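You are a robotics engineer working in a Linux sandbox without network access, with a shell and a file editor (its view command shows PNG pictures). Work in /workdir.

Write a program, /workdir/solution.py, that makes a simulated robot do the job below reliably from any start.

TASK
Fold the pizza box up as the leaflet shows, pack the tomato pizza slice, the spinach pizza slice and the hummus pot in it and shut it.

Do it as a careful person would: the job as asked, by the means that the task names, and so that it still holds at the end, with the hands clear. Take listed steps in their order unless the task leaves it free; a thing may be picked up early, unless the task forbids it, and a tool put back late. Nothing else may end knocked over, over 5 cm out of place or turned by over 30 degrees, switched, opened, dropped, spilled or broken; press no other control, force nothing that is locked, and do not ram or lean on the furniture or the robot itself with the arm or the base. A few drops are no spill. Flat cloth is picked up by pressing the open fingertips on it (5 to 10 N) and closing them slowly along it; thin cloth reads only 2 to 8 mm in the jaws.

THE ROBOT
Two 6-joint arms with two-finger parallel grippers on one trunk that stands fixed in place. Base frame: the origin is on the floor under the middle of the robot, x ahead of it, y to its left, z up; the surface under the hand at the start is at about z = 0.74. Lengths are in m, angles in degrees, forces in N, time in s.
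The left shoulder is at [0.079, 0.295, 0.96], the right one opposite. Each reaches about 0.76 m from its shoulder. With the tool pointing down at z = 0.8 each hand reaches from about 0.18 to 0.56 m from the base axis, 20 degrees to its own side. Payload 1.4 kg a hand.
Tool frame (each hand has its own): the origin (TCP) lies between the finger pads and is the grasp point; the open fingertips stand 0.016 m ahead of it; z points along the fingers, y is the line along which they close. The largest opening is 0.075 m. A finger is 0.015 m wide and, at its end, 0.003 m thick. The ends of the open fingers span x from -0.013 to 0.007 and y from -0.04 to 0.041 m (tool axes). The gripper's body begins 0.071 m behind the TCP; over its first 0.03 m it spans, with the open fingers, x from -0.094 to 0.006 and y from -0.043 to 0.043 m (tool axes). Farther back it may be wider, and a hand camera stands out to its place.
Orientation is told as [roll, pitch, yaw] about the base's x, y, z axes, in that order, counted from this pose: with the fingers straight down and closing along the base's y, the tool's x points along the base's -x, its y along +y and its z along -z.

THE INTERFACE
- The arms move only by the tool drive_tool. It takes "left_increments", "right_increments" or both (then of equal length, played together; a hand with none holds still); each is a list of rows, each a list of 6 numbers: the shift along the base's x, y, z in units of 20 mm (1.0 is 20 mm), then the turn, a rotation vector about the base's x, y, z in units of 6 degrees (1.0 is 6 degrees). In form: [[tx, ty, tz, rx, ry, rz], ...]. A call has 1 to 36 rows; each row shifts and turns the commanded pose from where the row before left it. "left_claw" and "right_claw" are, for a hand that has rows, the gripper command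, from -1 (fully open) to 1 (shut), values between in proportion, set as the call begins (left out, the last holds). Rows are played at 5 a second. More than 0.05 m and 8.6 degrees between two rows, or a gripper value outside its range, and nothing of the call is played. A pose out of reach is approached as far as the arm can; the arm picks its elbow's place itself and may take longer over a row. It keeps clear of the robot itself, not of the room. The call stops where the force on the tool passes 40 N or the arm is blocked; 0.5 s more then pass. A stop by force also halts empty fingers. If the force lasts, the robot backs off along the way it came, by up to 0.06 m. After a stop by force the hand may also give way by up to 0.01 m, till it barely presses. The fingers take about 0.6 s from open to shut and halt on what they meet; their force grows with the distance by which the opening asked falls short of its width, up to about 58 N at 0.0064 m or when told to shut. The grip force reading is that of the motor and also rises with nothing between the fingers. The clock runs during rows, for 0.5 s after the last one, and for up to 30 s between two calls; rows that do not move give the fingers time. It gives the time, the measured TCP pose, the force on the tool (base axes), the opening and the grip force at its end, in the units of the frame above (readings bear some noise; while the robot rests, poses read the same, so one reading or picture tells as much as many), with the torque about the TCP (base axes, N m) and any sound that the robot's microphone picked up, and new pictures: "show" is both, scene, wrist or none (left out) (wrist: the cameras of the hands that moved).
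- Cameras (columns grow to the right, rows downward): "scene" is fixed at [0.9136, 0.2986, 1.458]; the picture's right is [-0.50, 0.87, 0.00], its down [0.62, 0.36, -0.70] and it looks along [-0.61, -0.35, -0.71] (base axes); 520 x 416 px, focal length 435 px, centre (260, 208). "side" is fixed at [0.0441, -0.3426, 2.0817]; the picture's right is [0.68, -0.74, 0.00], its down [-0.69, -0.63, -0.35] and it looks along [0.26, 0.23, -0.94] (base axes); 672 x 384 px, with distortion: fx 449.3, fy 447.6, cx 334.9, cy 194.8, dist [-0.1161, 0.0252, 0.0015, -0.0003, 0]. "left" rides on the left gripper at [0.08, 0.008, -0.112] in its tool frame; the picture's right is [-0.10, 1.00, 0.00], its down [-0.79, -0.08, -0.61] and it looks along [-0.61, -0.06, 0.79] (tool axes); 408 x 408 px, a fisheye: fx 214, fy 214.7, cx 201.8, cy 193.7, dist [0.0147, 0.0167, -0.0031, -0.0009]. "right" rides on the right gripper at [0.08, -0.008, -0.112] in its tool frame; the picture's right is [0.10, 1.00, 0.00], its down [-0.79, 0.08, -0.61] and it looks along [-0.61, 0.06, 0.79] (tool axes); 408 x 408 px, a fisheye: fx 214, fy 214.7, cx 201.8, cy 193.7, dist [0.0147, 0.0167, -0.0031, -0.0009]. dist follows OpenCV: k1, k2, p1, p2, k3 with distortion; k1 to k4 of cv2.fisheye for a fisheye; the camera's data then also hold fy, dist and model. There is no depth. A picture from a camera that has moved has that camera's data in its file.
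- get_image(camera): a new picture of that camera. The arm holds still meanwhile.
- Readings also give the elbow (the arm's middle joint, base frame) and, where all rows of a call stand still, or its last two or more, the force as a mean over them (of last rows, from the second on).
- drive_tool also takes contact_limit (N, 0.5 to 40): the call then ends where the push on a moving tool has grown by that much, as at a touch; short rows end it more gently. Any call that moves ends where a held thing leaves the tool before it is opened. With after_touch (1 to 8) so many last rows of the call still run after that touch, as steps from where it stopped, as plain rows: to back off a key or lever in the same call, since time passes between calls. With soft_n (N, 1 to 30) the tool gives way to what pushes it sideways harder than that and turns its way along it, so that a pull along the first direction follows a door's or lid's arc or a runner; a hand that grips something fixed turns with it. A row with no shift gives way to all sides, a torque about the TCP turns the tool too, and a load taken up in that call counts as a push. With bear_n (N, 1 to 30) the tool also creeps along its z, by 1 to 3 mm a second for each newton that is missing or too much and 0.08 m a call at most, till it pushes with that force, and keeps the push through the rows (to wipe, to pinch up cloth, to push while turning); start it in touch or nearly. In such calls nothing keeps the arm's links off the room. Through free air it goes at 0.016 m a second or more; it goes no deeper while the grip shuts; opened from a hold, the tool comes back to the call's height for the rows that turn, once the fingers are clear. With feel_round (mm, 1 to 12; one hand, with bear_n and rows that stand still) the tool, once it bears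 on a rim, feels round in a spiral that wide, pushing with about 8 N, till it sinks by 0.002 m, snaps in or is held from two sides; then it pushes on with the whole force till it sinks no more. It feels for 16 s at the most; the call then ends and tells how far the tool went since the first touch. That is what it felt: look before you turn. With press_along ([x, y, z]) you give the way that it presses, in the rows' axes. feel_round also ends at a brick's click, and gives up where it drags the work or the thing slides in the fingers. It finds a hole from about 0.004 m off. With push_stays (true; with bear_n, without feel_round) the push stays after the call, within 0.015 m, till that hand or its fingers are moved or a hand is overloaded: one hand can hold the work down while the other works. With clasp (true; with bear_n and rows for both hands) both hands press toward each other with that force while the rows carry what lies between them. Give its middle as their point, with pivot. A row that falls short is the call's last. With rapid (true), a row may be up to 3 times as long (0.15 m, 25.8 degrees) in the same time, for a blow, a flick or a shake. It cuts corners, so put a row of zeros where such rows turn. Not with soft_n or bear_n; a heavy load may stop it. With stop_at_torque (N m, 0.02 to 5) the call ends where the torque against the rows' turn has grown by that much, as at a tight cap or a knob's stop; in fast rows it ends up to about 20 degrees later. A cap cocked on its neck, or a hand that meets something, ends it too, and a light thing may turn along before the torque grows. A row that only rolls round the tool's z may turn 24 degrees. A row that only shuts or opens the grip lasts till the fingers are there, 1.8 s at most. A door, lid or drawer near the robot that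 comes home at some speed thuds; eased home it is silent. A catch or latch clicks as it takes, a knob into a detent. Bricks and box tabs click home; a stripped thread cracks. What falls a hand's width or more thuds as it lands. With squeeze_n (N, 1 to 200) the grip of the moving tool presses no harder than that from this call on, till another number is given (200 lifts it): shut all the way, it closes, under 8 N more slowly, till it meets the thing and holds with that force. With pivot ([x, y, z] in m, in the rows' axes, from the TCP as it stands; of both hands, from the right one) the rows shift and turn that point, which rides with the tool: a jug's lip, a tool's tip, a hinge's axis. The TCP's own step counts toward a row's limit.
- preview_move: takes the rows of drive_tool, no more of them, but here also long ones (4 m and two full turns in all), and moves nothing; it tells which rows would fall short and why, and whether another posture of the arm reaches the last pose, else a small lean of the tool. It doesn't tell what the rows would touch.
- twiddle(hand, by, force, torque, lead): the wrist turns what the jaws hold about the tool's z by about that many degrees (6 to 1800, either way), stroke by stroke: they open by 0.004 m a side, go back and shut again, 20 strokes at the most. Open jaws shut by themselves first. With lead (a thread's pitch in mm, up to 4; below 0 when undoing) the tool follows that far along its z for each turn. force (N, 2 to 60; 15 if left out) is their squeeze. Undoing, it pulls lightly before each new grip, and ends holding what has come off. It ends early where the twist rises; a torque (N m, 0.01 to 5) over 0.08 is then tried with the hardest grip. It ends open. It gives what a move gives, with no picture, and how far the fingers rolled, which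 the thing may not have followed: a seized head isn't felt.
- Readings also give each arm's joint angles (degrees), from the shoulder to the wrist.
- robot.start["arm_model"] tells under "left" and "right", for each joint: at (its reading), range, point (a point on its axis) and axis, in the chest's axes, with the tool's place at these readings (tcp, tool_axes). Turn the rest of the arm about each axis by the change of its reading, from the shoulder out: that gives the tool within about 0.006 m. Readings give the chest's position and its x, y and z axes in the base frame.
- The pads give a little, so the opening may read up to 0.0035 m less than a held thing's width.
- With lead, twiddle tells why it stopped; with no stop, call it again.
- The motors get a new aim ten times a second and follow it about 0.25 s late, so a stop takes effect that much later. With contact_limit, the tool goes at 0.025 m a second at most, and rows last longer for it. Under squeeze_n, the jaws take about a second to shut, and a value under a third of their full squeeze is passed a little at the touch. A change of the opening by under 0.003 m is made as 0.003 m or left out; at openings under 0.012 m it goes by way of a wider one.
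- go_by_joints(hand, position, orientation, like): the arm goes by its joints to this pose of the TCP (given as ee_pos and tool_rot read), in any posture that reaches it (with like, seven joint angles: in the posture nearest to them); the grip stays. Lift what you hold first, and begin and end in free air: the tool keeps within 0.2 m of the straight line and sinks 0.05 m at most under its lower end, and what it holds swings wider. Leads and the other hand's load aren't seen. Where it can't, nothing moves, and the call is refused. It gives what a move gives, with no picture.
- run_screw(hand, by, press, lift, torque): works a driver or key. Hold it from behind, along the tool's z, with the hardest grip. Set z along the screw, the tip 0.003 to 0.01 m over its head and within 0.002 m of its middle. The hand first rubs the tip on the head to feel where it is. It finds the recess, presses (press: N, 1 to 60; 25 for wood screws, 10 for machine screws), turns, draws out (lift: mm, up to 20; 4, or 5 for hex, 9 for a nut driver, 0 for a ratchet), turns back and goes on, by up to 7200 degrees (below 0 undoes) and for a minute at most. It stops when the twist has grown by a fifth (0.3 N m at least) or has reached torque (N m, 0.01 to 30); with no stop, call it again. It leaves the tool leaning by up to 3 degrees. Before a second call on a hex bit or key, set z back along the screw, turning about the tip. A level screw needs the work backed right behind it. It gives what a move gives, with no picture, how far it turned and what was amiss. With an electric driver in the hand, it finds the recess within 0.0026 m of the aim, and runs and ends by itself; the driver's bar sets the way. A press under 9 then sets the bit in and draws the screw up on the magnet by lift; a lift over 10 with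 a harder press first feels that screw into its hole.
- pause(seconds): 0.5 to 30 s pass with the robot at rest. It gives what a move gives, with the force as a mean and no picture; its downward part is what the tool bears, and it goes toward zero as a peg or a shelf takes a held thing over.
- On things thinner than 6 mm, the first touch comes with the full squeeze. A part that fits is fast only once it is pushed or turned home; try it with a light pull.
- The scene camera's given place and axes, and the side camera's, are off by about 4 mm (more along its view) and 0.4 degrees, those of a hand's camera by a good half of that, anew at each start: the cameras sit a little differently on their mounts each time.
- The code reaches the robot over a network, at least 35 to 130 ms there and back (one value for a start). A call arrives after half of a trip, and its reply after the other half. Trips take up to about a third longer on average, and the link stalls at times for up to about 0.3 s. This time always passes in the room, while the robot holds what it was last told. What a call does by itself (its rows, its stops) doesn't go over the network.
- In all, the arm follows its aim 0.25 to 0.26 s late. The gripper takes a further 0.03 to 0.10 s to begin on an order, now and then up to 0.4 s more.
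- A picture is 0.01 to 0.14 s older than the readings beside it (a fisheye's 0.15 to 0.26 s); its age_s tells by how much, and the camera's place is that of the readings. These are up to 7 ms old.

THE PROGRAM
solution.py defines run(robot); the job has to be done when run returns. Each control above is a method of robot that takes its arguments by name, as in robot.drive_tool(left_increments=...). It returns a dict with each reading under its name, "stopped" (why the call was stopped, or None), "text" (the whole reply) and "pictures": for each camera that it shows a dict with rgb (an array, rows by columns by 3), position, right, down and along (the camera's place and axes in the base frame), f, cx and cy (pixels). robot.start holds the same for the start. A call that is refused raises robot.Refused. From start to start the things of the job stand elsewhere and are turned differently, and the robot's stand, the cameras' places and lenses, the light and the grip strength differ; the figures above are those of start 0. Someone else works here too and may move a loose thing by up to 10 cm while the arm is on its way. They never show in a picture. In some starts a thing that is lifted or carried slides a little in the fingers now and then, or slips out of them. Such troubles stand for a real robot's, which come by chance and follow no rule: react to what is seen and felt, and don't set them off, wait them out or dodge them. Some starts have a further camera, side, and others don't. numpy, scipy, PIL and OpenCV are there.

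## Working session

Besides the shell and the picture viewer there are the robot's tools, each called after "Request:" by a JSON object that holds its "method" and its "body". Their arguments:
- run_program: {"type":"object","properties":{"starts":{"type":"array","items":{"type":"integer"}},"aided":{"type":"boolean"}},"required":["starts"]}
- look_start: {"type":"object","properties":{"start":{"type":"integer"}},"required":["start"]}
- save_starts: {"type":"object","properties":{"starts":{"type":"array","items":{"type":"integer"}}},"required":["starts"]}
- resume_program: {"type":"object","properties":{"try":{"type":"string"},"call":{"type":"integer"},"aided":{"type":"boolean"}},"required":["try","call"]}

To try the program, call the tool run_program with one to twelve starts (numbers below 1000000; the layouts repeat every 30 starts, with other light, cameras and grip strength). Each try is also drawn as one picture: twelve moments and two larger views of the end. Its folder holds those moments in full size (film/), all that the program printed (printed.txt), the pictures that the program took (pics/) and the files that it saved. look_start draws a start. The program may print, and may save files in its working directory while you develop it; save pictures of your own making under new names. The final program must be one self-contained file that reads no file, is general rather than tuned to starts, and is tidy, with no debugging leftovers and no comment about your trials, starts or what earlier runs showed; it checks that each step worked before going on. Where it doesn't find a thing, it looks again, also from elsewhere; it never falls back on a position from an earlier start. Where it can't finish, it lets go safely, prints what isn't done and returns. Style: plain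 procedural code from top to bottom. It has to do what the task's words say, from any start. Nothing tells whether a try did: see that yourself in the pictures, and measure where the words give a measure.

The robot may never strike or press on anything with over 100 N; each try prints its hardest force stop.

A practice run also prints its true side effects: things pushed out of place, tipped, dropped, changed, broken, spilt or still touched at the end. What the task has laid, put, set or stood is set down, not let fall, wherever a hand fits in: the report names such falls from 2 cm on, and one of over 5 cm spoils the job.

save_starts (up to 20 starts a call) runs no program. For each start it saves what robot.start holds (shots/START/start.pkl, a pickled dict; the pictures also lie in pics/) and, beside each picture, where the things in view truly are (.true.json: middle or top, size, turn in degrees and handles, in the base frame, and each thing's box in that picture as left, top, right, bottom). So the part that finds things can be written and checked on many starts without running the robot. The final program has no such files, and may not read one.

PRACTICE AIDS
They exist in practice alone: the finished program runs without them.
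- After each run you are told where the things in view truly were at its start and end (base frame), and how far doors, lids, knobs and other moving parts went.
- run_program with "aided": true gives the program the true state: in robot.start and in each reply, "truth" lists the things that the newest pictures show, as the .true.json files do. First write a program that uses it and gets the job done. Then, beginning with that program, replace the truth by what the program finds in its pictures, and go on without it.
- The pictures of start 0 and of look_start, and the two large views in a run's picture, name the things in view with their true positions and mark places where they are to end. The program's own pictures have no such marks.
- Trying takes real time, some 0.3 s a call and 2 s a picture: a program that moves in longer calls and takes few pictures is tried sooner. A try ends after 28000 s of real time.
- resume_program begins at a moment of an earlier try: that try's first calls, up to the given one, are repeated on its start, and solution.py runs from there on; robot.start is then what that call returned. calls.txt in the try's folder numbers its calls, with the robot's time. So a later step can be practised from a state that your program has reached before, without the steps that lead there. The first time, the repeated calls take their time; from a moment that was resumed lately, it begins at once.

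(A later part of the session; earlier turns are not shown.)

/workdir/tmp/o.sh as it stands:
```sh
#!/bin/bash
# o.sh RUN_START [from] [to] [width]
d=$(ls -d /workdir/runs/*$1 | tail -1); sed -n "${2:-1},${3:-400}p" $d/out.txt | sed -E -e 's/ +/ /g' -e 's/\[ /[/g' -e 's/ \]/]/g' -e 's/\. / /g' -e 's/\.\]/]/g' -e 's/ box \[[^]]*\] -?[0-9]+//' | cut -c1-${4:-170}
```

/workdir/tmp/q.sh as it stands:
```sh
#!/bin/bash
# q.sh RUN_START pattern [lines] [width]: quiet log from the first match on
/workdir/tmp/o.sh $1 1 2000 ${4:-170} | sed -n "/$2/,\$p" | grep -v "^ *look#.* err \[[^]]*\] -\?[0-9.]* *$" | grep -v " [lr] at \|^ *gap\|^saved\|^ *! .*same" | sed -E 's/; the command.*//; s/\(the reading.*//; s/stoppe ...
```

```bash
cd /workdir; cat src/dev.py; cat build.py; cat tmp/plan.py; cat tmp/s.sh
```

```text
# ================================================================ development only
import pickle, builtins, time, traceback, functools, copy, sys
np.set_printoptions(suppress=True, linewidth=200, precision=1)
TRUE = {'pizza box right side': 'near side', 'pizza box left side': 'far side', 'pizza box right front ear': 'near front ear',
        'pizza box left front ear': 'far front ear', 'pizza box right back ear': 'near back ear', 'pizza box left back ear': 'far back ear',
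        'pizza box front wall': 'front', 'pizza box wall top': 'top', 'pizza box inner wall': 'inner', 'pizza box back wall': 'back',
        'pizza box lid': 'lid', 'pizza box lid flap': 'flap', 'pizza box right lid wing': 'near wing', 'pizza box left lid wing': 'far wing'}
DEV = {'angles': {}, 'things': {}, 'log': [], 'base': 0, 'shown': {}, 'out': None, 'peek': 0, 'depth': 0}


def print(*a, **k):
    builtins.print(' ' * DEV['depth'] + ' '.join(str(x) for x in a).replace('np.float64', ''), file=DEV['out'] or sys.stdout, flush=True)


def abbr(k):
    return ''.join(w[0] for w in k.split()) if ' ' in k else k


def take_truth(reply):
    for t in reply.get('truth', []):
        if t['name'] in TRUE:
            DEV['angles'][TRUE[t['name']]] = t['now']
        else:
            DEV['things'][t['name']] = t


def true_box():
    b = DEV['things'].get('pizza box')
    return None if b is None else pose([*b['centre'][:2], 0.74], turn([0, 0, b['yaw'] - 180]))


class Spy:
    def __init__(self, robot):
        self.robot, self.start, self.Refused = robot, robot.start, robot.Refused

    def __getattr__(self, name):
        def call(**k):
            before = world.get('reply')
            reply = getattr(self.robot, name)(**k)
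            take_truth(reply)
            if name == 'drive_tool':
                for h in HANDS:
                    if h + '_increments' in k:
                        rows = np.array(k[h + '_increments'])
                        gap = pose_error(world[h]['command'], read_pose(before, h))
                        q = np.array(before[h + '_joint angles'])[JOINTS]
                        rec = dict(call=ncall(), hand=h, gap=gap[:3] * 1000, turn=np.degrees(gap[3:]), lead=solve(h, world[h]['command'], q)[0] - q, rows=rows,
                                   went=pose_error(read_pose(reply, h), read_pose(before, h)), stopped=reply.get('stopped'), force=reply[h + '_force'], push=world[h]['push'].copy(),
                                   line=[f'{f.name}:{f.lineno}' for f in traceback.extract_stack()[-7:-1] if f.name not in ('g', 'play', 'follow')], dt=reply['t'] - before['t'])
                        DEV.setdefault('drive', []).append(rec)
                        if reply.get('stopped'):
                            print('gap', rec['gap'], 'turn', rec['turn'], 'lead', rec['lead'], 'steps', (np.linalg.norm(rows[:, :3], axis=1) * 20).round(0), rec['line'][-2:])
            if reply.get('stopped'):
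                print('STOPPED', reply['stopped'][:90])
            for l in reply.get('text', '').split('\n'):
                if 'reach' in l or 'itself' in l or 'clear' in l or l.startswith('heard'):
                    print('NOTE', l[:170])
            return reply
        return call


def ncall():
    return DEV['base'] + DEV['robot']._n - 1


def changes():
    out = {}
    for k, v in DEV['angles'].items():
        if abs(v - DEV['shown'].get(k, 0)) > 1.9:
            DEV['shown'][k] = v
            out[abbr(k)] = round(v)
    return str(out).replace("'", '') if out else ''


def slim(view):
    return {k: copy.copy(v) for k, v in view.items() if k not in ('light', 'free', 'shade', 'brown')}


def fat(v):
    return dict(v, **make_view(v['picture'], v['pose'], v['centre'], v['covariance'], v.get('table', world.get('near edge', 0))))


def box_error():
    B = true_box()
    if B is None:
        return ''
    E = inverse(B) @ world['box']
    t = DEV['things']['pizza box']
    return f"box {t['centre'][:2]} {(t['yaw']) % 360 - 180:.0f} err {(E[:2, 3] * 1000).round(0)} {heading(E):.1f}" + (f" tilt {t['tilt']}" if t['tilt'] > 1 else '')


_look = look


def look(*cameras, **k):
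    before = {h: true_pose(h) for h in HANDS}
    prior = dict(box=world['box'], angles=dict(world['angles']), doubts=dict(world['doubts']), play=dict(world['play']), cameras=dict(world['cameras']))
    DEV['given'] = []
    try:
        views = _look(*cameras, **k)
    except Halted as e:
        print(f"look#{len(DEV['log'])} {','.join(cameras)} {world['share']:.2f} {e}")
        DEV['log'].append(dict(views=DEV['given'][:len(cameras)], given=DEV['given'], prior=prior, box=world['box'], angles=dict(world['angles']), true_box=true_box(),
                               true_angles=dict(DEV['angles']), things=copy.deepcopy(DEV['things']), call=ncall(), kw=k))
        raise
    off = {abbr(n): f"{world['angles'][n]:.0f}/{v:.0f}" for n, v in DEV['angles'].items() if abs(world['angles'][n] - v) > 4 and n not in ('top', 'inner')}
    bend = DEV['angles'].get('top', 0) + DEV['angles'].get('inner', 0)
    if DEV['angles'] and abs(bend - front_bend()) > 4:
        off['bend'] = f"{front_bend():.0f}/{bend:.0f}"
    corr = ' '.join(str((pose_error(true_pose(h), before[h])[:3] * 1000).round(0)) for h in cameras if h in HANDS)
    seen = changes() if DEV['angles'] else str({abbr(n): round(v) for n, v in world['angles'].items() if abs(v - prior['angles'][n]) > 2 or n in prior['doubts']}).replace("'", '')
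    print(f"look#{len(DEV['log'])} {','.join(cameras)} {world['share']:.2f} corr {corr} {box_error()} {seen}", 'OFF ' + str(off).replace("'", '') if off else '')
    DEV['log'].append(dict(views=[slim(v) for v in views], given=DEV['given'], prior=prior, box=world['box'], angles=dict(world['angles']), true_box=true_box(),
                           true_angles=dict(DEV['angles']), things=copy.deepcopy(DEV['things']), call=ncall(), kw=k))
    return views


_choose = choose_station


def choose_station(stage, things):
    B, cost = _choose(stage, things)
    if B is not world['box']:
        print(f"station {stage} {B[0, 3]:.3f} {B[1, 3]:.3f} {heading(B):.0f} cost {cost:.0f}, here {station_cost(stage, world['box'], things, np.inf):.0f}")
    return B, cost


_take_view = take_view


def take_view(camera, *a, **k):
    view = _take_view(camera, *a, **k)
    DEV.setdefault('given', []).append(slim(view))
    return view


_find_food = find_food


def find_food(name, views, near=None, reach=0.34):
    keep = []
    global search_food
    plain = search_food
    def spy(*a):
        keep.append(plain(*a)); return keep[-1]
    search_food = spy
    try:
        ok = _find_food(name, views) if near is None else _find_food(name, views, near, reach)
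    finally:
        search_food = plain
    T, score = keep[-1]
    t = DEV['things'].get(name)
    err = '' if t is None else f"err {((T[:2, 3] - t['centre'][:2]) * 1000).round(0)}" + ('' if name == POT else f" {(heading(T) - t['yaw'] + 180) % 360 - 180:.0f}")
    if not ok or score < 0.65 or near is None or t and name != POT and abs((heading(T) - t['yaw'] + 180) % 360 - 180) > 90:
        print(f"food#{len(DEV.setdefault('food', []))} {name[:6]} {score:.2f} {'' if ok else 'MISSED'} {err}")
    DEV.setdefault('food', []).append(dict(name=name, views=[slim(v) for v in views], near=near, T=T, score=score, true=copy.deepcopy(t), box=world['box']))
    return ok


def food_truth():
    B = true_box()
    out = []
    for n in FOOD_SIZE:
        t = DEV['things'].get(n)
        if t:
            p = apply(inverse(B), t['centre']) * 1000
            out.append(f"{n[0]} {p.round(0)} {(t['yaw'] - heading(B)) % 180:.0f}" + (f" tilt {t['tilt']}" if t['tilt'] else ''))
    return ' | '.join(out)


def peek(hand, tag='', at=TIP):
    if DEV['peek']:
        world['robot'].get_image(camera='scene' if DEV['peek'] > 1 else hand)
    r = world['reply']
    B = true_box()
    if B is not None and np.linalg.norm(B[:2, 3] - DEV.get('was', B)[:2, 3]) > 0.0025 or B is not None and 'was' not in DEV:
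        tag = f"(box {(B[:2, 3] * 1000).round(0)} {heading(B):.0f}) " + tag
        DEV['was'] = B
    print(f"{tag} {hand[0]} at {where(hand, at).round(1)} F {(world[hand]['push'][:3] @ world['box'][:3, :3]).round(1)} w {opening(hand):.1f}/{r[hand + '_grasp_force']:.0f} {changes()}")


def save(name):
    state = {k: v for k, v in world.items() if k != 'robot'}
    pickle.dump(dict(world=state, call=ncall(), angles=DEV['angles'], things=DEV['things']), open(name + '.pkl', 'wb'))
    print('saved', name, 'at call', ncall(), 't', world['reply']['t'])


def load(path):
    import glob
    robot = world['robot']
    found = [pickle.load(open(p, 'rb')) for p in glob.glob('/workdir/runs/' + path + '.pkl')]
    s = min(found, key=lambda s: sum(np.abs(np.array(s['world']['reply'][h + '_ee_pos']) - robot.start[h + '_ee_pos']).sum() for h in HANDS))
    world.update(s['world'])
    for h in HANDS:
        world[h].setdefault('adrift', False)
    world.setdefault('packed', {})
    world.setdefault('idle drags', 0)
    world.setdefault('attempts', [])
    world.update(robot=robot, reply=robot.start)
    DEV.update(base=s['call'], angles=s['angles'], things=s['things'], shown=dict(s['angles']))


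def traced(f, keep):
    @functools.wraps(f)
    def g(*a, **k):
        args = ' '.join(str(x) for x in a if isinstance(x, (str, int)))
        print('>', f.__name__, args)
        DEV['depth'] += 1
        try:
            result = f(*a, **k)
        except Exception as e:
            print('!', type(e).__name__, e)
            raise
        finally:
            DEV['depth'] -= 1
        if keep:
            n = DEV['count'] = DEV.get('count', 0) + 1
            save(f'{n:02d}_' + (f.__name__ + '_' + args).strip('_').replace(' ', '_'))
        return result
    return g


for _n in 'survey raise_sides fold_ears fold_front raise_lid_parts stand_back pack_next shut_lid'.split():
    if _n in globals():
        globals()[_n] = traced(globals()[_n], True)
for _n in 'clear_hands carry_box slide_blank first_lift press_down sweep twist_ear scoop prebend roll seat raise_back fetch lower_lid tuck pick put draw_in lay_aside'.split():
    if _n in globals():
        globals()[_n] = traced(globals()[_n], False)


def dev_run(robot):
    DEV.update(out=open('out.txt', 'w'), robot=robot)
    t0 = time.time()
    take_truth(robot.start)
    start_arms(Spy(robot))
    try:
        script()
    except BaseException:
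        print(traceback.format_exc()[-1500:])
    finally:
        print(f'end: call {ncall()} t {world["reply"]["t"]} real {time.time() - t0:.0f} s cpu {time.process_time():.0f} s')
        pickle.dump(DEV['log'], open('log.pkl', 'wb'))
        pickle.dump(DEV.get('food', []), open('food.pkl', 'wb'))
        pickle.dump(DEV.get('drive', []), open('drive.pkl', 'wb'))
#!/usr/bin/env python3
"""build.py            -> solution.py is the final program
   build.py 'code'     -> the final program + src/dev.py, whose run() executes the code given"""
import re, sys, glob, os
parts = sorted(glob.glob('/workdir/src/[a-z]_*.py'))
text = ''
for p in parts:
    s = re.sub(r'^from [a-z]_\w+ import \*\n+', '', open(p).read(), flags=re.M)
    text += s.rstrip('\n') + '\n\n\n'
text = text.rstrip('\n') + '\n'
clean = ''.join(l for l in text.splitlines(True) if not (re.match(r'\s*(peek\(|DEV\[|print\((?!"Not done))', l) or l.rstrip().endswith('# dev')))
compile(clean, 'final.py', 'exec')
open('/workdir/final.py', 'w').write(clean)
dev = open('/workdir/src/dev.py').read()
open('/workdir/lib.py', 'w').write(text + '\n\n' + dev)
if len(sys.argv) == 1:
    text = clean
else:
    body = sys.argv[1] if sys.argv[1] != '-' else sys.stdin.read()
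    text += '\n\n' + dev + '\n\ndef script():\n' + ''.join('    ' + l + '\n' for l in body.strip('\n').split('\n')) + '\n\nrun = dev_run\n'
open('/workdir/solution.py', 'w').write(text)
compile(text, 'solution.py', 'exec')
print(len(open('/workdir/final.py').read().split('\n')), 'lines')
import sys,glob,pickle,numpy as np,time
sys.path.insert(0,'/workdir')
import lib
from lib import *
np.set_printoptions(suppress=True,precision=0,linewidth=200)
D=pickle.load(open('tmp/mapx.pkl','rb'))
lib.print=lambda *a,**k: rec.append(a[0])
import builtins
for k,d in D.items():
    fs=sorted(glob.glob(f'runs/{k}/*stand_back.pkl'))
    if not fs or (len(sys.argv)>2 and k not in sys.argv[2:]): continue
    world.update(pickle.load(open(fs[-1],'rb'))['world'])
    if sys.argv[1]=='new':
        tk=CELLS[...,0]>world['near edge']+0.015
        for r in d['first']: tk=tk&(r<0.007)
        world['taken']=tk
    true=cKDTree(np.vstack([apply(d['B'],np.array([[x,y,z] for x in np.arange(-0.02,0.049,0.004) for y in (-0.066,-0.022,0.022,0.066) for z in ((0.075,0.068) if x>0 else np.arange(0.02,0.08,0.005))]))]))
    line=[]
    while world['food']:
        name=min(world['food'],key=hindrance)
        s=name[0]+':'
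        for i in range(8):
            rec=[]
            things=obstacles(name)
            r,frame,tilt=choose_grip(name,world['food'][name],things)
            if r>0:
                s+=f" G{r:.0f}/{true.query(apply(holding(frame,tilt),hand_points(width(name)+18)))[0].min()*1000:.0f}"; break
            way=way_in(name,things)
            if way is None: s+=' NOWAY'; break
            hand,along,axes=choose_touch(name,way,things)
            c=min(true.query(apply(pose(f*way)@touching(name,along,axes),hand_points(0)))[0].min() for f in (0,.25,.5,.75,1))*1000
            s+=f" {(way[:2]*1000).round().astype(int).tolist()}r{rec[0].split()[2]}"+(f"/c{c:.0f}" if c<25 else '')
            world['food'][name]=pose(way)@world['food'][name]
        line.append(s); world['food'].pop(name)
    builtins.print(k[4:],' | '.join(line),flush=True)
#!/bin/bash
# s.sh RUN : one line per start
for d in $(ls -d /workdir/runs/$1_start* | sort -t t -k4 -n); do
  echo "$(basename $d): $(grep -E '^> |^ *! |DONE|Error|STOPPED' $d/out.txt | grep -v '^ *> clear' | sed -E -e 's/^> (raise_|fold_|stand_)?//' -e 's/ pizza slice//' -e 's/ +/ /g' -e 's/STOPPED stopped in row [0-9]+/STOP/' | cut -c1-75 | uniq | tr '\n' ';') $(tail -1 $d/out.txt | cut -c5-)"
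done
```

```bash
cd /workdir; ls runs/122_start73 | head -30; ls runs/122_start73/film; cat tmp/pics.py; for k in 73 43 67; do tmp/q.sh 122_start$k "saved|station|grip|dragged" 14 150; echo; done
```

```text
01_survey.pkl
02_raise_sides.pkl
03_fold_ears.pkl
04_fold_front.pkl
05_raise_lid_parts.pkl
06_stand_back.pkl
07_pack_next.pkl
08_pack_next.pkl
09_pack_next.pkl
10_pack_next.pkl
11_pack_next.pkl
12_pack_next.pkl
13_pack_next.pkl
14_pack_next.pkl
15_pack_next.pkl
16_pack_next.pkl
17_pack_next.pkl
18_pack_next.pkl
calls.txt
drive.pkl
film
film.png
food.pkl
log.pkl
out.txt
pics
printed.txt
solution.py
00_0s.png
01_2986s.png
02_3424s.png
03_3855s.png
04_4142s.png
05_4279s.png
06_4433s.png
07_4535s.png
08_4676s.png
09_4824s.png
10_4874s.png
11_4926s.png
import sys,cv2,numpy as np
run=sys.argv[1]; ims=[]
for n in sys.argv[2:]:
    im=cv2.imread(f'/workdir/runs/{run}/pics/{n}.png'); im=cv2.resize(im,(int(im.shape[1]*408/im.shape[0]),408)); cv2.putText(im,n,(5,18),0,0.6,(0,0,255),2); ims.append(im)
rows=[ims[i:i+3] for i in range(0,len(ims),3)]
W=max(sum(i.shape[1] for i in r) for r in rows)
out=np.vstack([np.pad(np.hstack(r),((0,0),(0,W-sum(i.shape[1] for i in r)),(0,0))) for r in rows])
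cv2.imwrite('/workdir/tmp/m.png',out)
```

```bash
cd /workdir; cat tmp/q.sh; for k in 73 67; do grep -E "saved|station|^ *grip|dragged" runs/122_start$k/out.txt | cut -c1-150 | head -24; echo; done
```

```text
#!/bin/bash
# q.sh RUN_START pattern [lines] [width]: quiet log from the first match on
/workdir/tmp/o.sh $1 1 2000 ${4:-170} | sed -n "/$2/,\$p" | grep -v "^ *look#.* err \[[^]]*\] -\?[0-9.]* *$" | grep -v " [lr] at \|^ *gap\|^saved\|^ *! .*same" | sed -E 's/; the command.*//; s/\(the reading.*//; s/stopped in row [0-9]+ //; s/ corr (\[[^]]*\] ?)+//' | uniq | head -${3:-60}
saved 01_survey at call 14 t 20.8
 station start 0.440 -0.235 9 cost 22, here 167
 station start 0.440 -0.247 10 cost 24, here 23
 station sides 0.400 -0.185 0 cost 4, here 49
 station sides 0.400 -0.185 0 cost 4, here 44
 station sides 0.410 -0.185 8 cost 4, here 91
saved 02_raise_sides at call 240 t 451.3
 station ears 0.390 -0.160 8 cost 1, here 2
saved 03_fold_ears at call 309 t 603.4
 station front 0.390 -0.110 4 cost 1, here 103
 station front 0.390 -0.110 4 cost 1, here 13
saved 04_fold_front at call 406 t 787.7
 station near wing 0.390 -0.088 14 cost 3, here 567
 station lid 0.380 -0.050 10 cost 0, here 9
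saved 05_raise_lid_parts at call 570 t 1077.9
saved 06_stand_back at call 596 t 1137.0
 station pack 0.400 -0.050 18 cost 69, here 265
 station pack 0.410 0.000 6 cost 3, here 265
 grip -4.7 [541.7  24.3] 36 35
  dragged [ 0.  26.6  0. ] tip [543.1  56.3 755.3] true [0.542, 0.047, 0.747]
 grip 7.6 [544.8  54.2] 37 35
 station pack 0.410 0.000 6 cost 3, here 265
  grip 5.3 [391.4 129.2] -1 7
saved 07_pack_next at call 678 t 1320.9

saved 01_survey at call 14 t 22.0
 station start 0.400 -0.135 -20 cost 1, here 189
 station sides 0.380 -0.135 8 cost 0, here 136
saved 02_raise_sides at call 229 t 429.8
 station ears 0.380 -0.198 8 cost 3, here 188
saved 03_fold_ears at call 297 t 582.8
 station front 0.340 -0.148 0 cost 4, here 175
 station front 0.340 -0.148 0 cost 4, here 10
saved 04_fold_front at call 388 t 765.5
 station near wing 0.380 -0.050 6 cost 0, here 1493
saved 05_raise_lid_parts at call 552 t 1054.5
saved 06_stand_back at call 577 t 1112.3
 station pack 0.370 -0.038 6 cost 0, here 4
  grip 9.1 [363.3 144.3] -118 7
saved 07_pack_next at call 616 t 1195.3
  grip -31.1 [596.   54.7] 15 31
   dragged [-53.2 -26.6   0. ] tip [546.3  42.8 760.4] true [0.542, 0.03, 0.75]
  grip 13.8 [544.  34.] 15 31
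  grip 13.6 [541.8  29. ] 15 31
  grip 11.2 [545.   26.5] 15 31
  grip 13.8 [542.5  30.5] 15 31
   dragged [  0.  -26.6   0. ] tip [542.5   5.7 759.2] true [0.542, -0.002, 0.75]
  grip 11.1 [543.3   1.2] 0 31
saved 08_pack_next at call 766 t 1446.0
```

View /workdir/runs/122_start73/film.png

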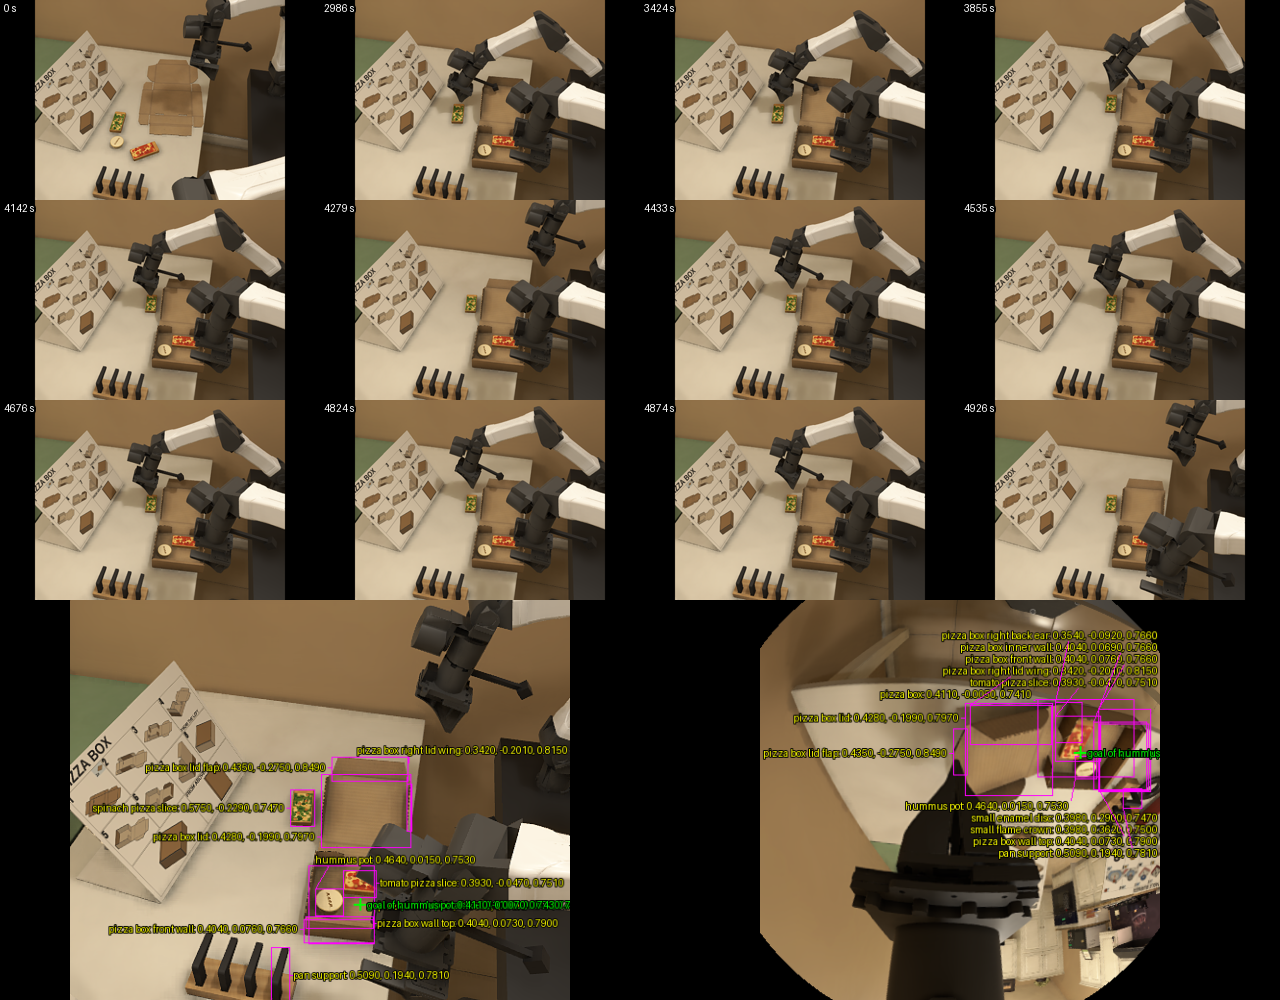

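```bash
cd /workdir; sed -n '/saved 07/,$p' runs/122_start67/out.txt | grep -v "^ *tip \|^ *look#\|^ *gap" | cut -c1-150 | head -120
```

```text
saved 07_pack_next at call 616 t 1195.3
> pack_next 
 > fetch hummus pot
  grip -31.1 [596.   54.7] 15 31
  > draw_in hummus pot
   touch rating 3.7 ('right', array([ 4.5,  2.2, -0. ])) z [0.49, 0.32, -0.81] x [-0.55, 0.83, -0.0]
   rise 10.0
   touch -2.9 after 2
   dragged [-53.2 -26.6   0. ] tip [546.3  42.8 760.4] true [0.542, 0.03, 0.75]
   rise -0.8
  grip 13.8 [544.  34.] 15 31
  > pick hummus pot 31
   rise -0.2
   food#12 hummus 0.24 MISSED err [-30. -13.]
   food#13 hummus 0.28 MISSED err [113.  68.]
   food#14 hummus 1.66  err [2. 0.]
  grip 13.6 [541.8  29. ] 15 31
  > pick hummus pot 31
   rise 0.0
   food#16 hummus 0.29 MISSED err [-15.   2.]
   food#17 hummus 0.27 MISSED err [-4. 15.]
   food#18 hummus 1.59  err [ 5. -3.]
  grip 11.2 [545.   26.5] 15 31
  > pick hummus pot 31
   rise 0.0
   food#20 hummus 0.22 MISSED err [-14.   3.]
   food#21 hummus 0.26 MISSED err [  2. -18.]
   food#22 hummus 1.84  err [3. 1.]
  grip 13.8 [542.5  30.5] 15 31
  > draw_in hummus pot
   touch rating 7.4 ('left', array([-0.,  5., -0.])) z [0.43, -0.07, -0.9] x [-0.89, 0.14, -0.44]
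   rise 1.0
   touch -2.7 after 2
   dragged [  0.  -26.6   0. ] tip [542.5   5.7 759.2] true [0.542, -0.002, 0.75]
   rise 1.9
  grip 11.1 [543.3   1.2] 0 31
  > pick hummus pot 31
   rise -2.1
   rise -5.5
   touch 5.3 after 1
   food#28 hummus 0.64  err [2. 3.]
   high 5.3 off [-4.5  2.1] l at [185.8  23.5   2.3] F [ 0.   0.  -1.5] w 70.0/0 
   touch 0.4 after 1
   high 0.4 off [-0.2 -0.6] l at [181.8  26.7   2.3] F [ 0.   0.  -1.5] w 70.0/0 
   shut l at [181.3  28.    2.9] F [0. 0. 0.] w 51.0/6 
  > put hummus pot 31
   in hand [-3.4  1.4] 0.5 was -0.2 to [53. 16.]
   touch 1.8 after 1
   set 1.8 l at [61.4 17.1  6.6] F [ 0.   0.  -1.5] w 51.0/6 
   t [-18.8 -36.8] 90
   h [60.  17.8] 0
   touch 1.7 after 1
   shut l at [60.2 16.2  7.6] F [0. 0. 0.] w 51.0/7 
   touch 1.8 after 1
   set 1.8 l at [51.8 17.2  6.7] F [ 0.   0.  -1.5] w 51.0/6 
   t [-19.3 -36.3] 89
   h [47.2 20.8] 1
   touch 1.7 after 1
   (box [368. -48.] 5) shut l at [53.4 16.9  7.6] F [0. 0. 0.] w 51.0/6 
   touch 2.1 after 1
   set 2.1 l at [59.9 14.7  7. ] F [ 0.   0.  -1.5] w 51.0/6 
   t [-19.1 -36.5] 89
   h [57.8 14.7] 0
saved 08_pack_next at call 766 t 1446.0
> pack_next 
 > fetch spinach pizza slice
  grip -111.0 [686.1  50. ] 117 0
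  > draw_in spinach pizza slice
   touch rating -4.5 ('left', array([-0.,  0.,  0.])) z [0.55, -0.22, -0.81] x [0.37, 0.93, -0.0]
   rise 1.6
   touch -2.6 after 2
   dragged [-20.6   5.4  -0. ] tip [675.1  69.1 757.2] true [0.669, 0.057, 0.747]
   rise 4.5
  grip -111.0 [669.8  68.6] 119 0
  > draw_in spinach pizza slice
   touch rating -3.8 ('left', array([ 10.7, -19.2,  -0. ])) z [0.55, -0.21, -0.81] x [0.36, 0.93, -0.0]
   rise -2.1
   touch -7.4 after 2
   dragged [-20.8   4.4  -0. ] tip [668.4  59.1 752.8] true [0.653, 0.063, 0.747]
   rise -1.6
  grip -111.0 [655.7  71.2] 120 0
  > draw_in spinach pizza slice
   touch rating -3.5 ('left', array([-0.,  0.,  0.])) z [0.48, -0.18, -0.86] x [0.36, 0.93, -0.0]
   rise -2.9
   touch -7.8 after 2
   dragged [-20.8   4.4  -0. ] tip [636.9  85.1 752.1] true [0.636, 0.07, 0.747]
   rise -1.1
  grip -111.0 [637.5  79.3] 120 0
  > draw_in spinach pizza slice
   touch rating -3.3 ('left', array([-0.,  0.,  0.])) z [0.39, -0.34, -0.86] x [0.01, 0.93, -0.36]
   rise -7.9
   touch -0.5 after 1
   dragged [-20.9   4.1  -0. ] tip [621.2  80.4 758.2] true [0.616, 0.073, 0.747]
   rise 5.9
  grip -111.0 [619.4  82. ] 112 0
  > draw_in spinach pizza slice
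   touch rating -3.0 ('left', array([-0.,  0.,  0.])) z [0.41, -0.16, -0.9] x [0.36, 0.93, -0.0]
   rise -4.4
   touch -0.4 after 1
   dragged [-13.3 -53.2   0. ] tip [608.5  26.5 757. ] true [0.604, 0.022, 0.747]
   rise 4.3
  grip -111.0 [607.3  27.5] 110 0
  > draw_in spinach pizza slice
   touch rating 3.5 ('right', array([-0.,  0.,  0.])) z [0.5, 0.3, -0.81] x [-0.51, 0.86, -0.0]
   rise -4.2
   touch -0.1 after 1
   dragged [-19.4   8.7  -0. ] tip [592.7  43.5 757.7] true [0.589, 0.03, 0.747]
   rise 0.9
  grip -19.7 [595.5  36.7] -70 35
  > draw_in spinach pizza slice
   touch rating 3.6 ('right', array([-0.,  0.,  0.])) z [0.44, 0.27, -0.86] x [-0.53, 0.85, -0.0]
   rise 0.3
   touch -0.8 after 2
   dragged [-19.5   8.5  -0. ] tip [579.4  49.9 757.2] true [0.575, 0.036, 0.747]
   rise 1.0
  grip -19.0 [580.8  44.3] -70 28
  > draw_in spinach pizza slice
   touch rating 5.5 ('right', array([-0.,  0.,  0.])) z [0.43, 0.28, -0.86] x [-0.55, 0.83, -0.0]
   rise -1.3
   touch -1.3 after 2
```

```bash
cd /workdir; cat tmp/rises.py; grep -n "^def " src/b_track.py; sed -n '/^def rise_of/,/^def search_food/p' src/b_track.py
```

```text
import sys,glob,re,numpy as np
rows=[]
for d in sorted(glob.glob('runs/'+sys.argv[1])):
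    L=open(d+'/out.txt').read().split('\n')
    for i,l in enumerate(L):
        if '> draw_in' in l and sys.argv[2] in l:
            blk='\n'.join(L[i+1:i+5])
            r=re.search(r'rise (\S+)',blk); t=re.search(r'touch (-?[\d.]+) after',blk); z=re.search(r"'(\w+)'.* z \[.*, (\S+)\] x \[.*, (\S+)\]",blk)
            if r and t: rows.append((float(r[1]),float(t[1]),d[5:],z[1][0],round(np.degrees(np.arccos(-float(z[2])))),z[3]))
for r in sorted(rows): print(*r,end=' | ')
a=np.array([r[:2] for r in rows]); k=np.abs(a[:,0])>3
print('\nwith',a[k,1].std(),a[k,1].mean(),'without',(a[k,1]+a[k,0]).std(),(a[k,1]+a[k,0]).mean(),'small',a[~k,1].std(),a[~k,1].mean())
6:def edge_samples(step=0.005):
23:def panel_bounds():
34:def chain(name):
44:def edges_moved_by(names):
48:def placed_panels(box, angles):
52:def panel_hits(panels, eye, points):
62:def dot(a, b):
66:def edges_from(eye, panels, index):
89:def visible_edges(view, panels, index):
106:def make_view(picture, camera, centre, covariance, table):
123:def edge_strength(view, pixel, normal, bare, reach):
136:def edge_support(views, box, angles, index=EDGES, reach=1.0):
150:def match_edges(view, panels, index, reach):
168:def pixel_slopes(picture, back, point, normal):
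174:def fit_box(views, box, angles, box_spread, angle_spread, reaches, index=EDGES):
213:def scan_angles(views, box, tries, index, reach):
219:def seen_at(view, image, points):
223:def best_places(score, T, reach, step, spins, count=1):
236:def search_box(views, box, angles, reach, spin):
263:def fit_mount(picture, mount, mirror):
295:def ramp(value, low, high):
299:def slice_scorer(view, name, gap):
322:def glare_scorer(view, name, gap):
340:def pot_scorer(view, name, gap):
361:def near_pot_scorer(view, name, gap):
379:def fit_lid(view, T):
400:def rise_of(view, name, T):
408:def search_food(views, name, T, reach, spin, possible=lambda places: True):
def rise_of(view, name, T):
    """By how many mm a piece close by is higher than thought, judged by its size in the picture."""
    eye, rises = view["pose"][:3, 3], np.arange(-21, 28, 3)
    score, spins = (near_pot_scorer(view, name, 0.002), [0]) if name == POT else (slice_scorer(view, name, 0.002), [-2, 0, 2])
    scores = np.array([best_places(score, pose((eye - T[:3, 3]) * rise / 1000 / (eye[2] - T[2, 3])) @ T, 0.006, 0.001, spins)[0][0] for rise in rises])
    return np.average(rises, weights=np.exp(scores / 0.03)) if scores.max() > 0.6 else 0.0


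def search_food(views, name, T, reach, spin, possible=lambda places: True):
```

```bash
cd /workdir; python3 tmp/rises.py '12[012]_start*' hummus | tr '|' '\n' | awk '{ if ($1>4 || $1<-4 || $2>6 || $2<-6 || $1=="with") print }' | tr '\n' '|' | cut -c1-3000; echo; python3 tmp/rises.py '12[012]_start*' slice | tail -1; sed -n '/^def pot_scorer/,/^def rise_of/p;/^def search_food/,$p' src/b_track.py
```

```text
-9.3 -1.2 122_start66 l 36 -0.59 | -8.8 4.5 120_start54 l 41 -0.46 | -6.0 1.0 121_start49 l 36 -0.42 | -5.0 -6.2 121_start66 l 31 -0.36 | -4.2 -2.0 122_start83 l 36 -0.59 | -2.9 -7.6 121_start83 l 36 -0.59 | 0.0 -7.8 122_start83 l 36 -0.42 | 1.3 -8.5 121_start83 l 31 -0.0 | 1.7 -8.9 121_start83 l 36 -0.0 | 2.5 -7.9 121_start83 l 31 -0.0 | 2.8 -8.0 121_start83 l 26 -0.0 | 4.2 -6.6 121_start72 l 18 -0.0 | 4.4 -2.4 122_start54 l 50 -0.0 | 5.4 -0.2 120_start54 l 36 -0.59 | 5.8 -4.4 120_start54 l 50 -0.0 | 7.1 -34.4 122_start96 l 36 -0.42 | 7.1 -1.1 122_start43 r 41 -0.0 | 7.2 -4.6 120_start63 l 36 -0.0 | 9.5 -3.6 122_start73 r 41 -0.0 | 10.0 -2.9 122_start67 r 36 -0.0 | 10.8 -0.6 122_start96 r 50 -0.0 | 13.0 -19.9 122_start83 l 41 -0.46 | 13.9 -3.5 121_start67 r 36 -0.0 | 16.9 -27.6 122_start83 l 36 -0.0 | |with 9.50518279676935 -6.15 without 8.819835599374853 -2.05 small 3.2523495780401244 -3.6333333333333333|

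with 1.7608700307819776 -1.7071428571428573 without 1.5406233829730305 -6.707142857142857 small 1.998031129652821 -3.117777777777779
def pot_scorer(view, name, gap):
    """Rates places by how well an even cream disc, brighter or yellower than what is round it, with a word on it, shows there."""
    bright = view["shade"][..., :2].mean(2)
    red, yellow = view["shade"][..., 0] - view["shade"][..., 1], view["shade"][..., 1] - view["shade"][..., 2]
    cream = ramp(bright, -1.0, -0.7) * ramp(-red, -0.2, -0.14) * ramp(-yellow, -0.42, -0.33)
    cream *= np.maximum(ramp(yellow, 0.03, 0.11), 0.2 + 0.8 * ramp(bright, -0.05, 0.05))
    within, beyond, word = RING * (0.026 - gap), RING * (0.026 + gap), np.vstack([RING[::3] * 0.004, RING[::2] * 0.009])

    def score(places, R):
        def at(image, points):
            return seen_at(view, image, places + points @ R.T)
        lid = at(bright, within)
        step = lid - at(bright, beyond)
        rim = ramp(np.maximum(0, step) + 2 * np.maximum(0, at(yellow, within) - at(yellow, beyond)), 0.01, 0.18) * ramp(step, -0.26, -0.12)
        even = ramp(-np.median(np.abs(lid - at(bright, RING * 0.015)), 1), -0.11, -0.06)
        middle = at(bright, word).mean(1)
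        darker = ramp(np.percentile(lid, 75, axis=1) - middle, -0.02, 0.04) * ramp(middle - np.median(lid, 1), -0.55, -0.35)
        return ((rim * at(cream, within)).mean(1) * even * (0.3 + 0.7 * darker)) ** 1.6
    return score


def near_pot_scorer(view, name, gap):
    """Rates places near by how well the colour changes across the rims of the pot's lid and foot, in light or shade."""
    red, yellow = view["shade"][..., 0] - view["shade"][..., 1], view["shade"][..., 1] - view["shade"][..., 2]
    bright = view["shade"][..., :2].mean(2)
    colour, glare = np.dstack([yellow, 0.25 * bright]), ramp(bright, -0.1, 0.1)
    cream = np.maximum(glare, ramp(yellow, 0.0, 0.06)) * ramp(-yellow, -0.5, -0.4) * ramp(-red, -0.24, -0.18)

    def score(places, R):
        def at(image, points):
            return seen_at(view, image, places + points @ R.T)
        front = RING[RING @ R.T @ unit((view["pose"][:3, 3] - places.mean((0, 1))) * [1, 1, 0]) > 0.6]
        within, beyond = (np.vstack([RING * (0.026 + d), front * (0.02 + d) - [0, 0, 0.021]]) for d in (-gap, gap))
        rim = ramp(np.linalg.norm(at(colour, within) - at(colour, beyond), axis=2), 0.02, 0.12)
        even = ramp(-np.median(np.abs(at(yellow, within[:len(RING)]) - at(yellow, RING * 0.013)), 1), -0.09, -0.045)
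        return (rim.mean(1) * even * at(cream, RING * 0.018).mean(1)) ** 1.7
    return score


def fit_lid(view, T):
    """The place of the pot's lid, close by: its size in the picture tells the distance better than the table does."""
    shade = np.log(cv2.GaussianBlur(view["picture"]["rgb"].astype(np.float32), (0, 0), 0.7) + 10)
    colour = np.dstack([shade[..., 1] - shade[..., 2], 0.25 * shade[..., :2].mean(2)])
    rim, back = np.array([[cosd(a), sind(a), 0] for a in range(0, 360, 6)]) * 0.0255, inverse(view["pose"])
    prior, moved = np.eye(3) / 0.005 ** 2, np.zeros(3)
    for reach in (4, 3, 2, 2):
        point = apply(T, rim) + moved
        pixel, ahead = project(view["picture"], apply(back, np.stack([point, point + np.cross(T[:3, 2], rim @ T[:3, :3].T) / 50])))
        normal = (ahead - pixel)[:, ::-1] * [-1, 1] / np.linalg.norm(ahead - pixel, axis=1)[:, None]
        steps = np.arange(-reach - 1, reach + 1.01, 0.25)
        line = pixel[:, None] + steps[None, :, None] * normal[:, None]
        change = np.linalg.norm(sample(colour, line[:, 8:]) - sample(colour, line[:, :-8]), axis=2)
        error, J, step = steps[4:-4][change.argmax(1)], pixel_slopes(view["picture"], back, point, normal)[1], np.zeros(3)
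        for _ in range(4):
            weight = 0.3 * (change.max(1) > 0.02) * sample(view["free"], line).min(1) / (0.25 + (error - J @ step) ** 2)
            step = np.linalg.solve(J.T @ (J * weight[:, None]) + prior, J.T @ (weight * error) - prior @ moved)
        moved += step
    return pose(moved * [1, 1, 0]) @ T


def rise_of(view, name, T):
def search_food(views, name, T, reach, spin, possible=lambda places: True):
    """The best place for a piece of food within a reach and a turn of this one, and how well it shows there (0 to 1 a view)."""
    distance = np.linalg.norm(views[0]["pose"][:3, 3] - T[:3, 3])

    def scorer(gap):
        rater = slice_scorer if name != POT else near_pot_scorer if reach < 0.05 and distance < 0.25 else pot_scorer
        scores = [[rate(view, name, gap) for rate in [rater] + [glare_scorer] * (name == POT)] for view in views]
        return lambda places, R: possible(places[:, 0]) * sum(np.max([score(places, R) for score in either], 0) for either in scores)

    def spins(most, step):
        return [0] if name == POT else np.arange(-most, most + 0.1, step)

    fine = scorer(0.004)
    rough = best_places(scorer(0.007), T, reach, 0.008, spins(spin, 15), 4)
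    score, T = max((best_places(fine, T, 0.008, 0.002, spins(9, 3))[0] for _, T in rough), key=lambda p: p[0])
    T = best_places(scorer(0.002), T, 0.003, 0.00075, spins(3, 1))[0][1]
    return fit_lid(views[0], T) if name == POT and reach < 0.05 and distance < 0.15 else T, score
```

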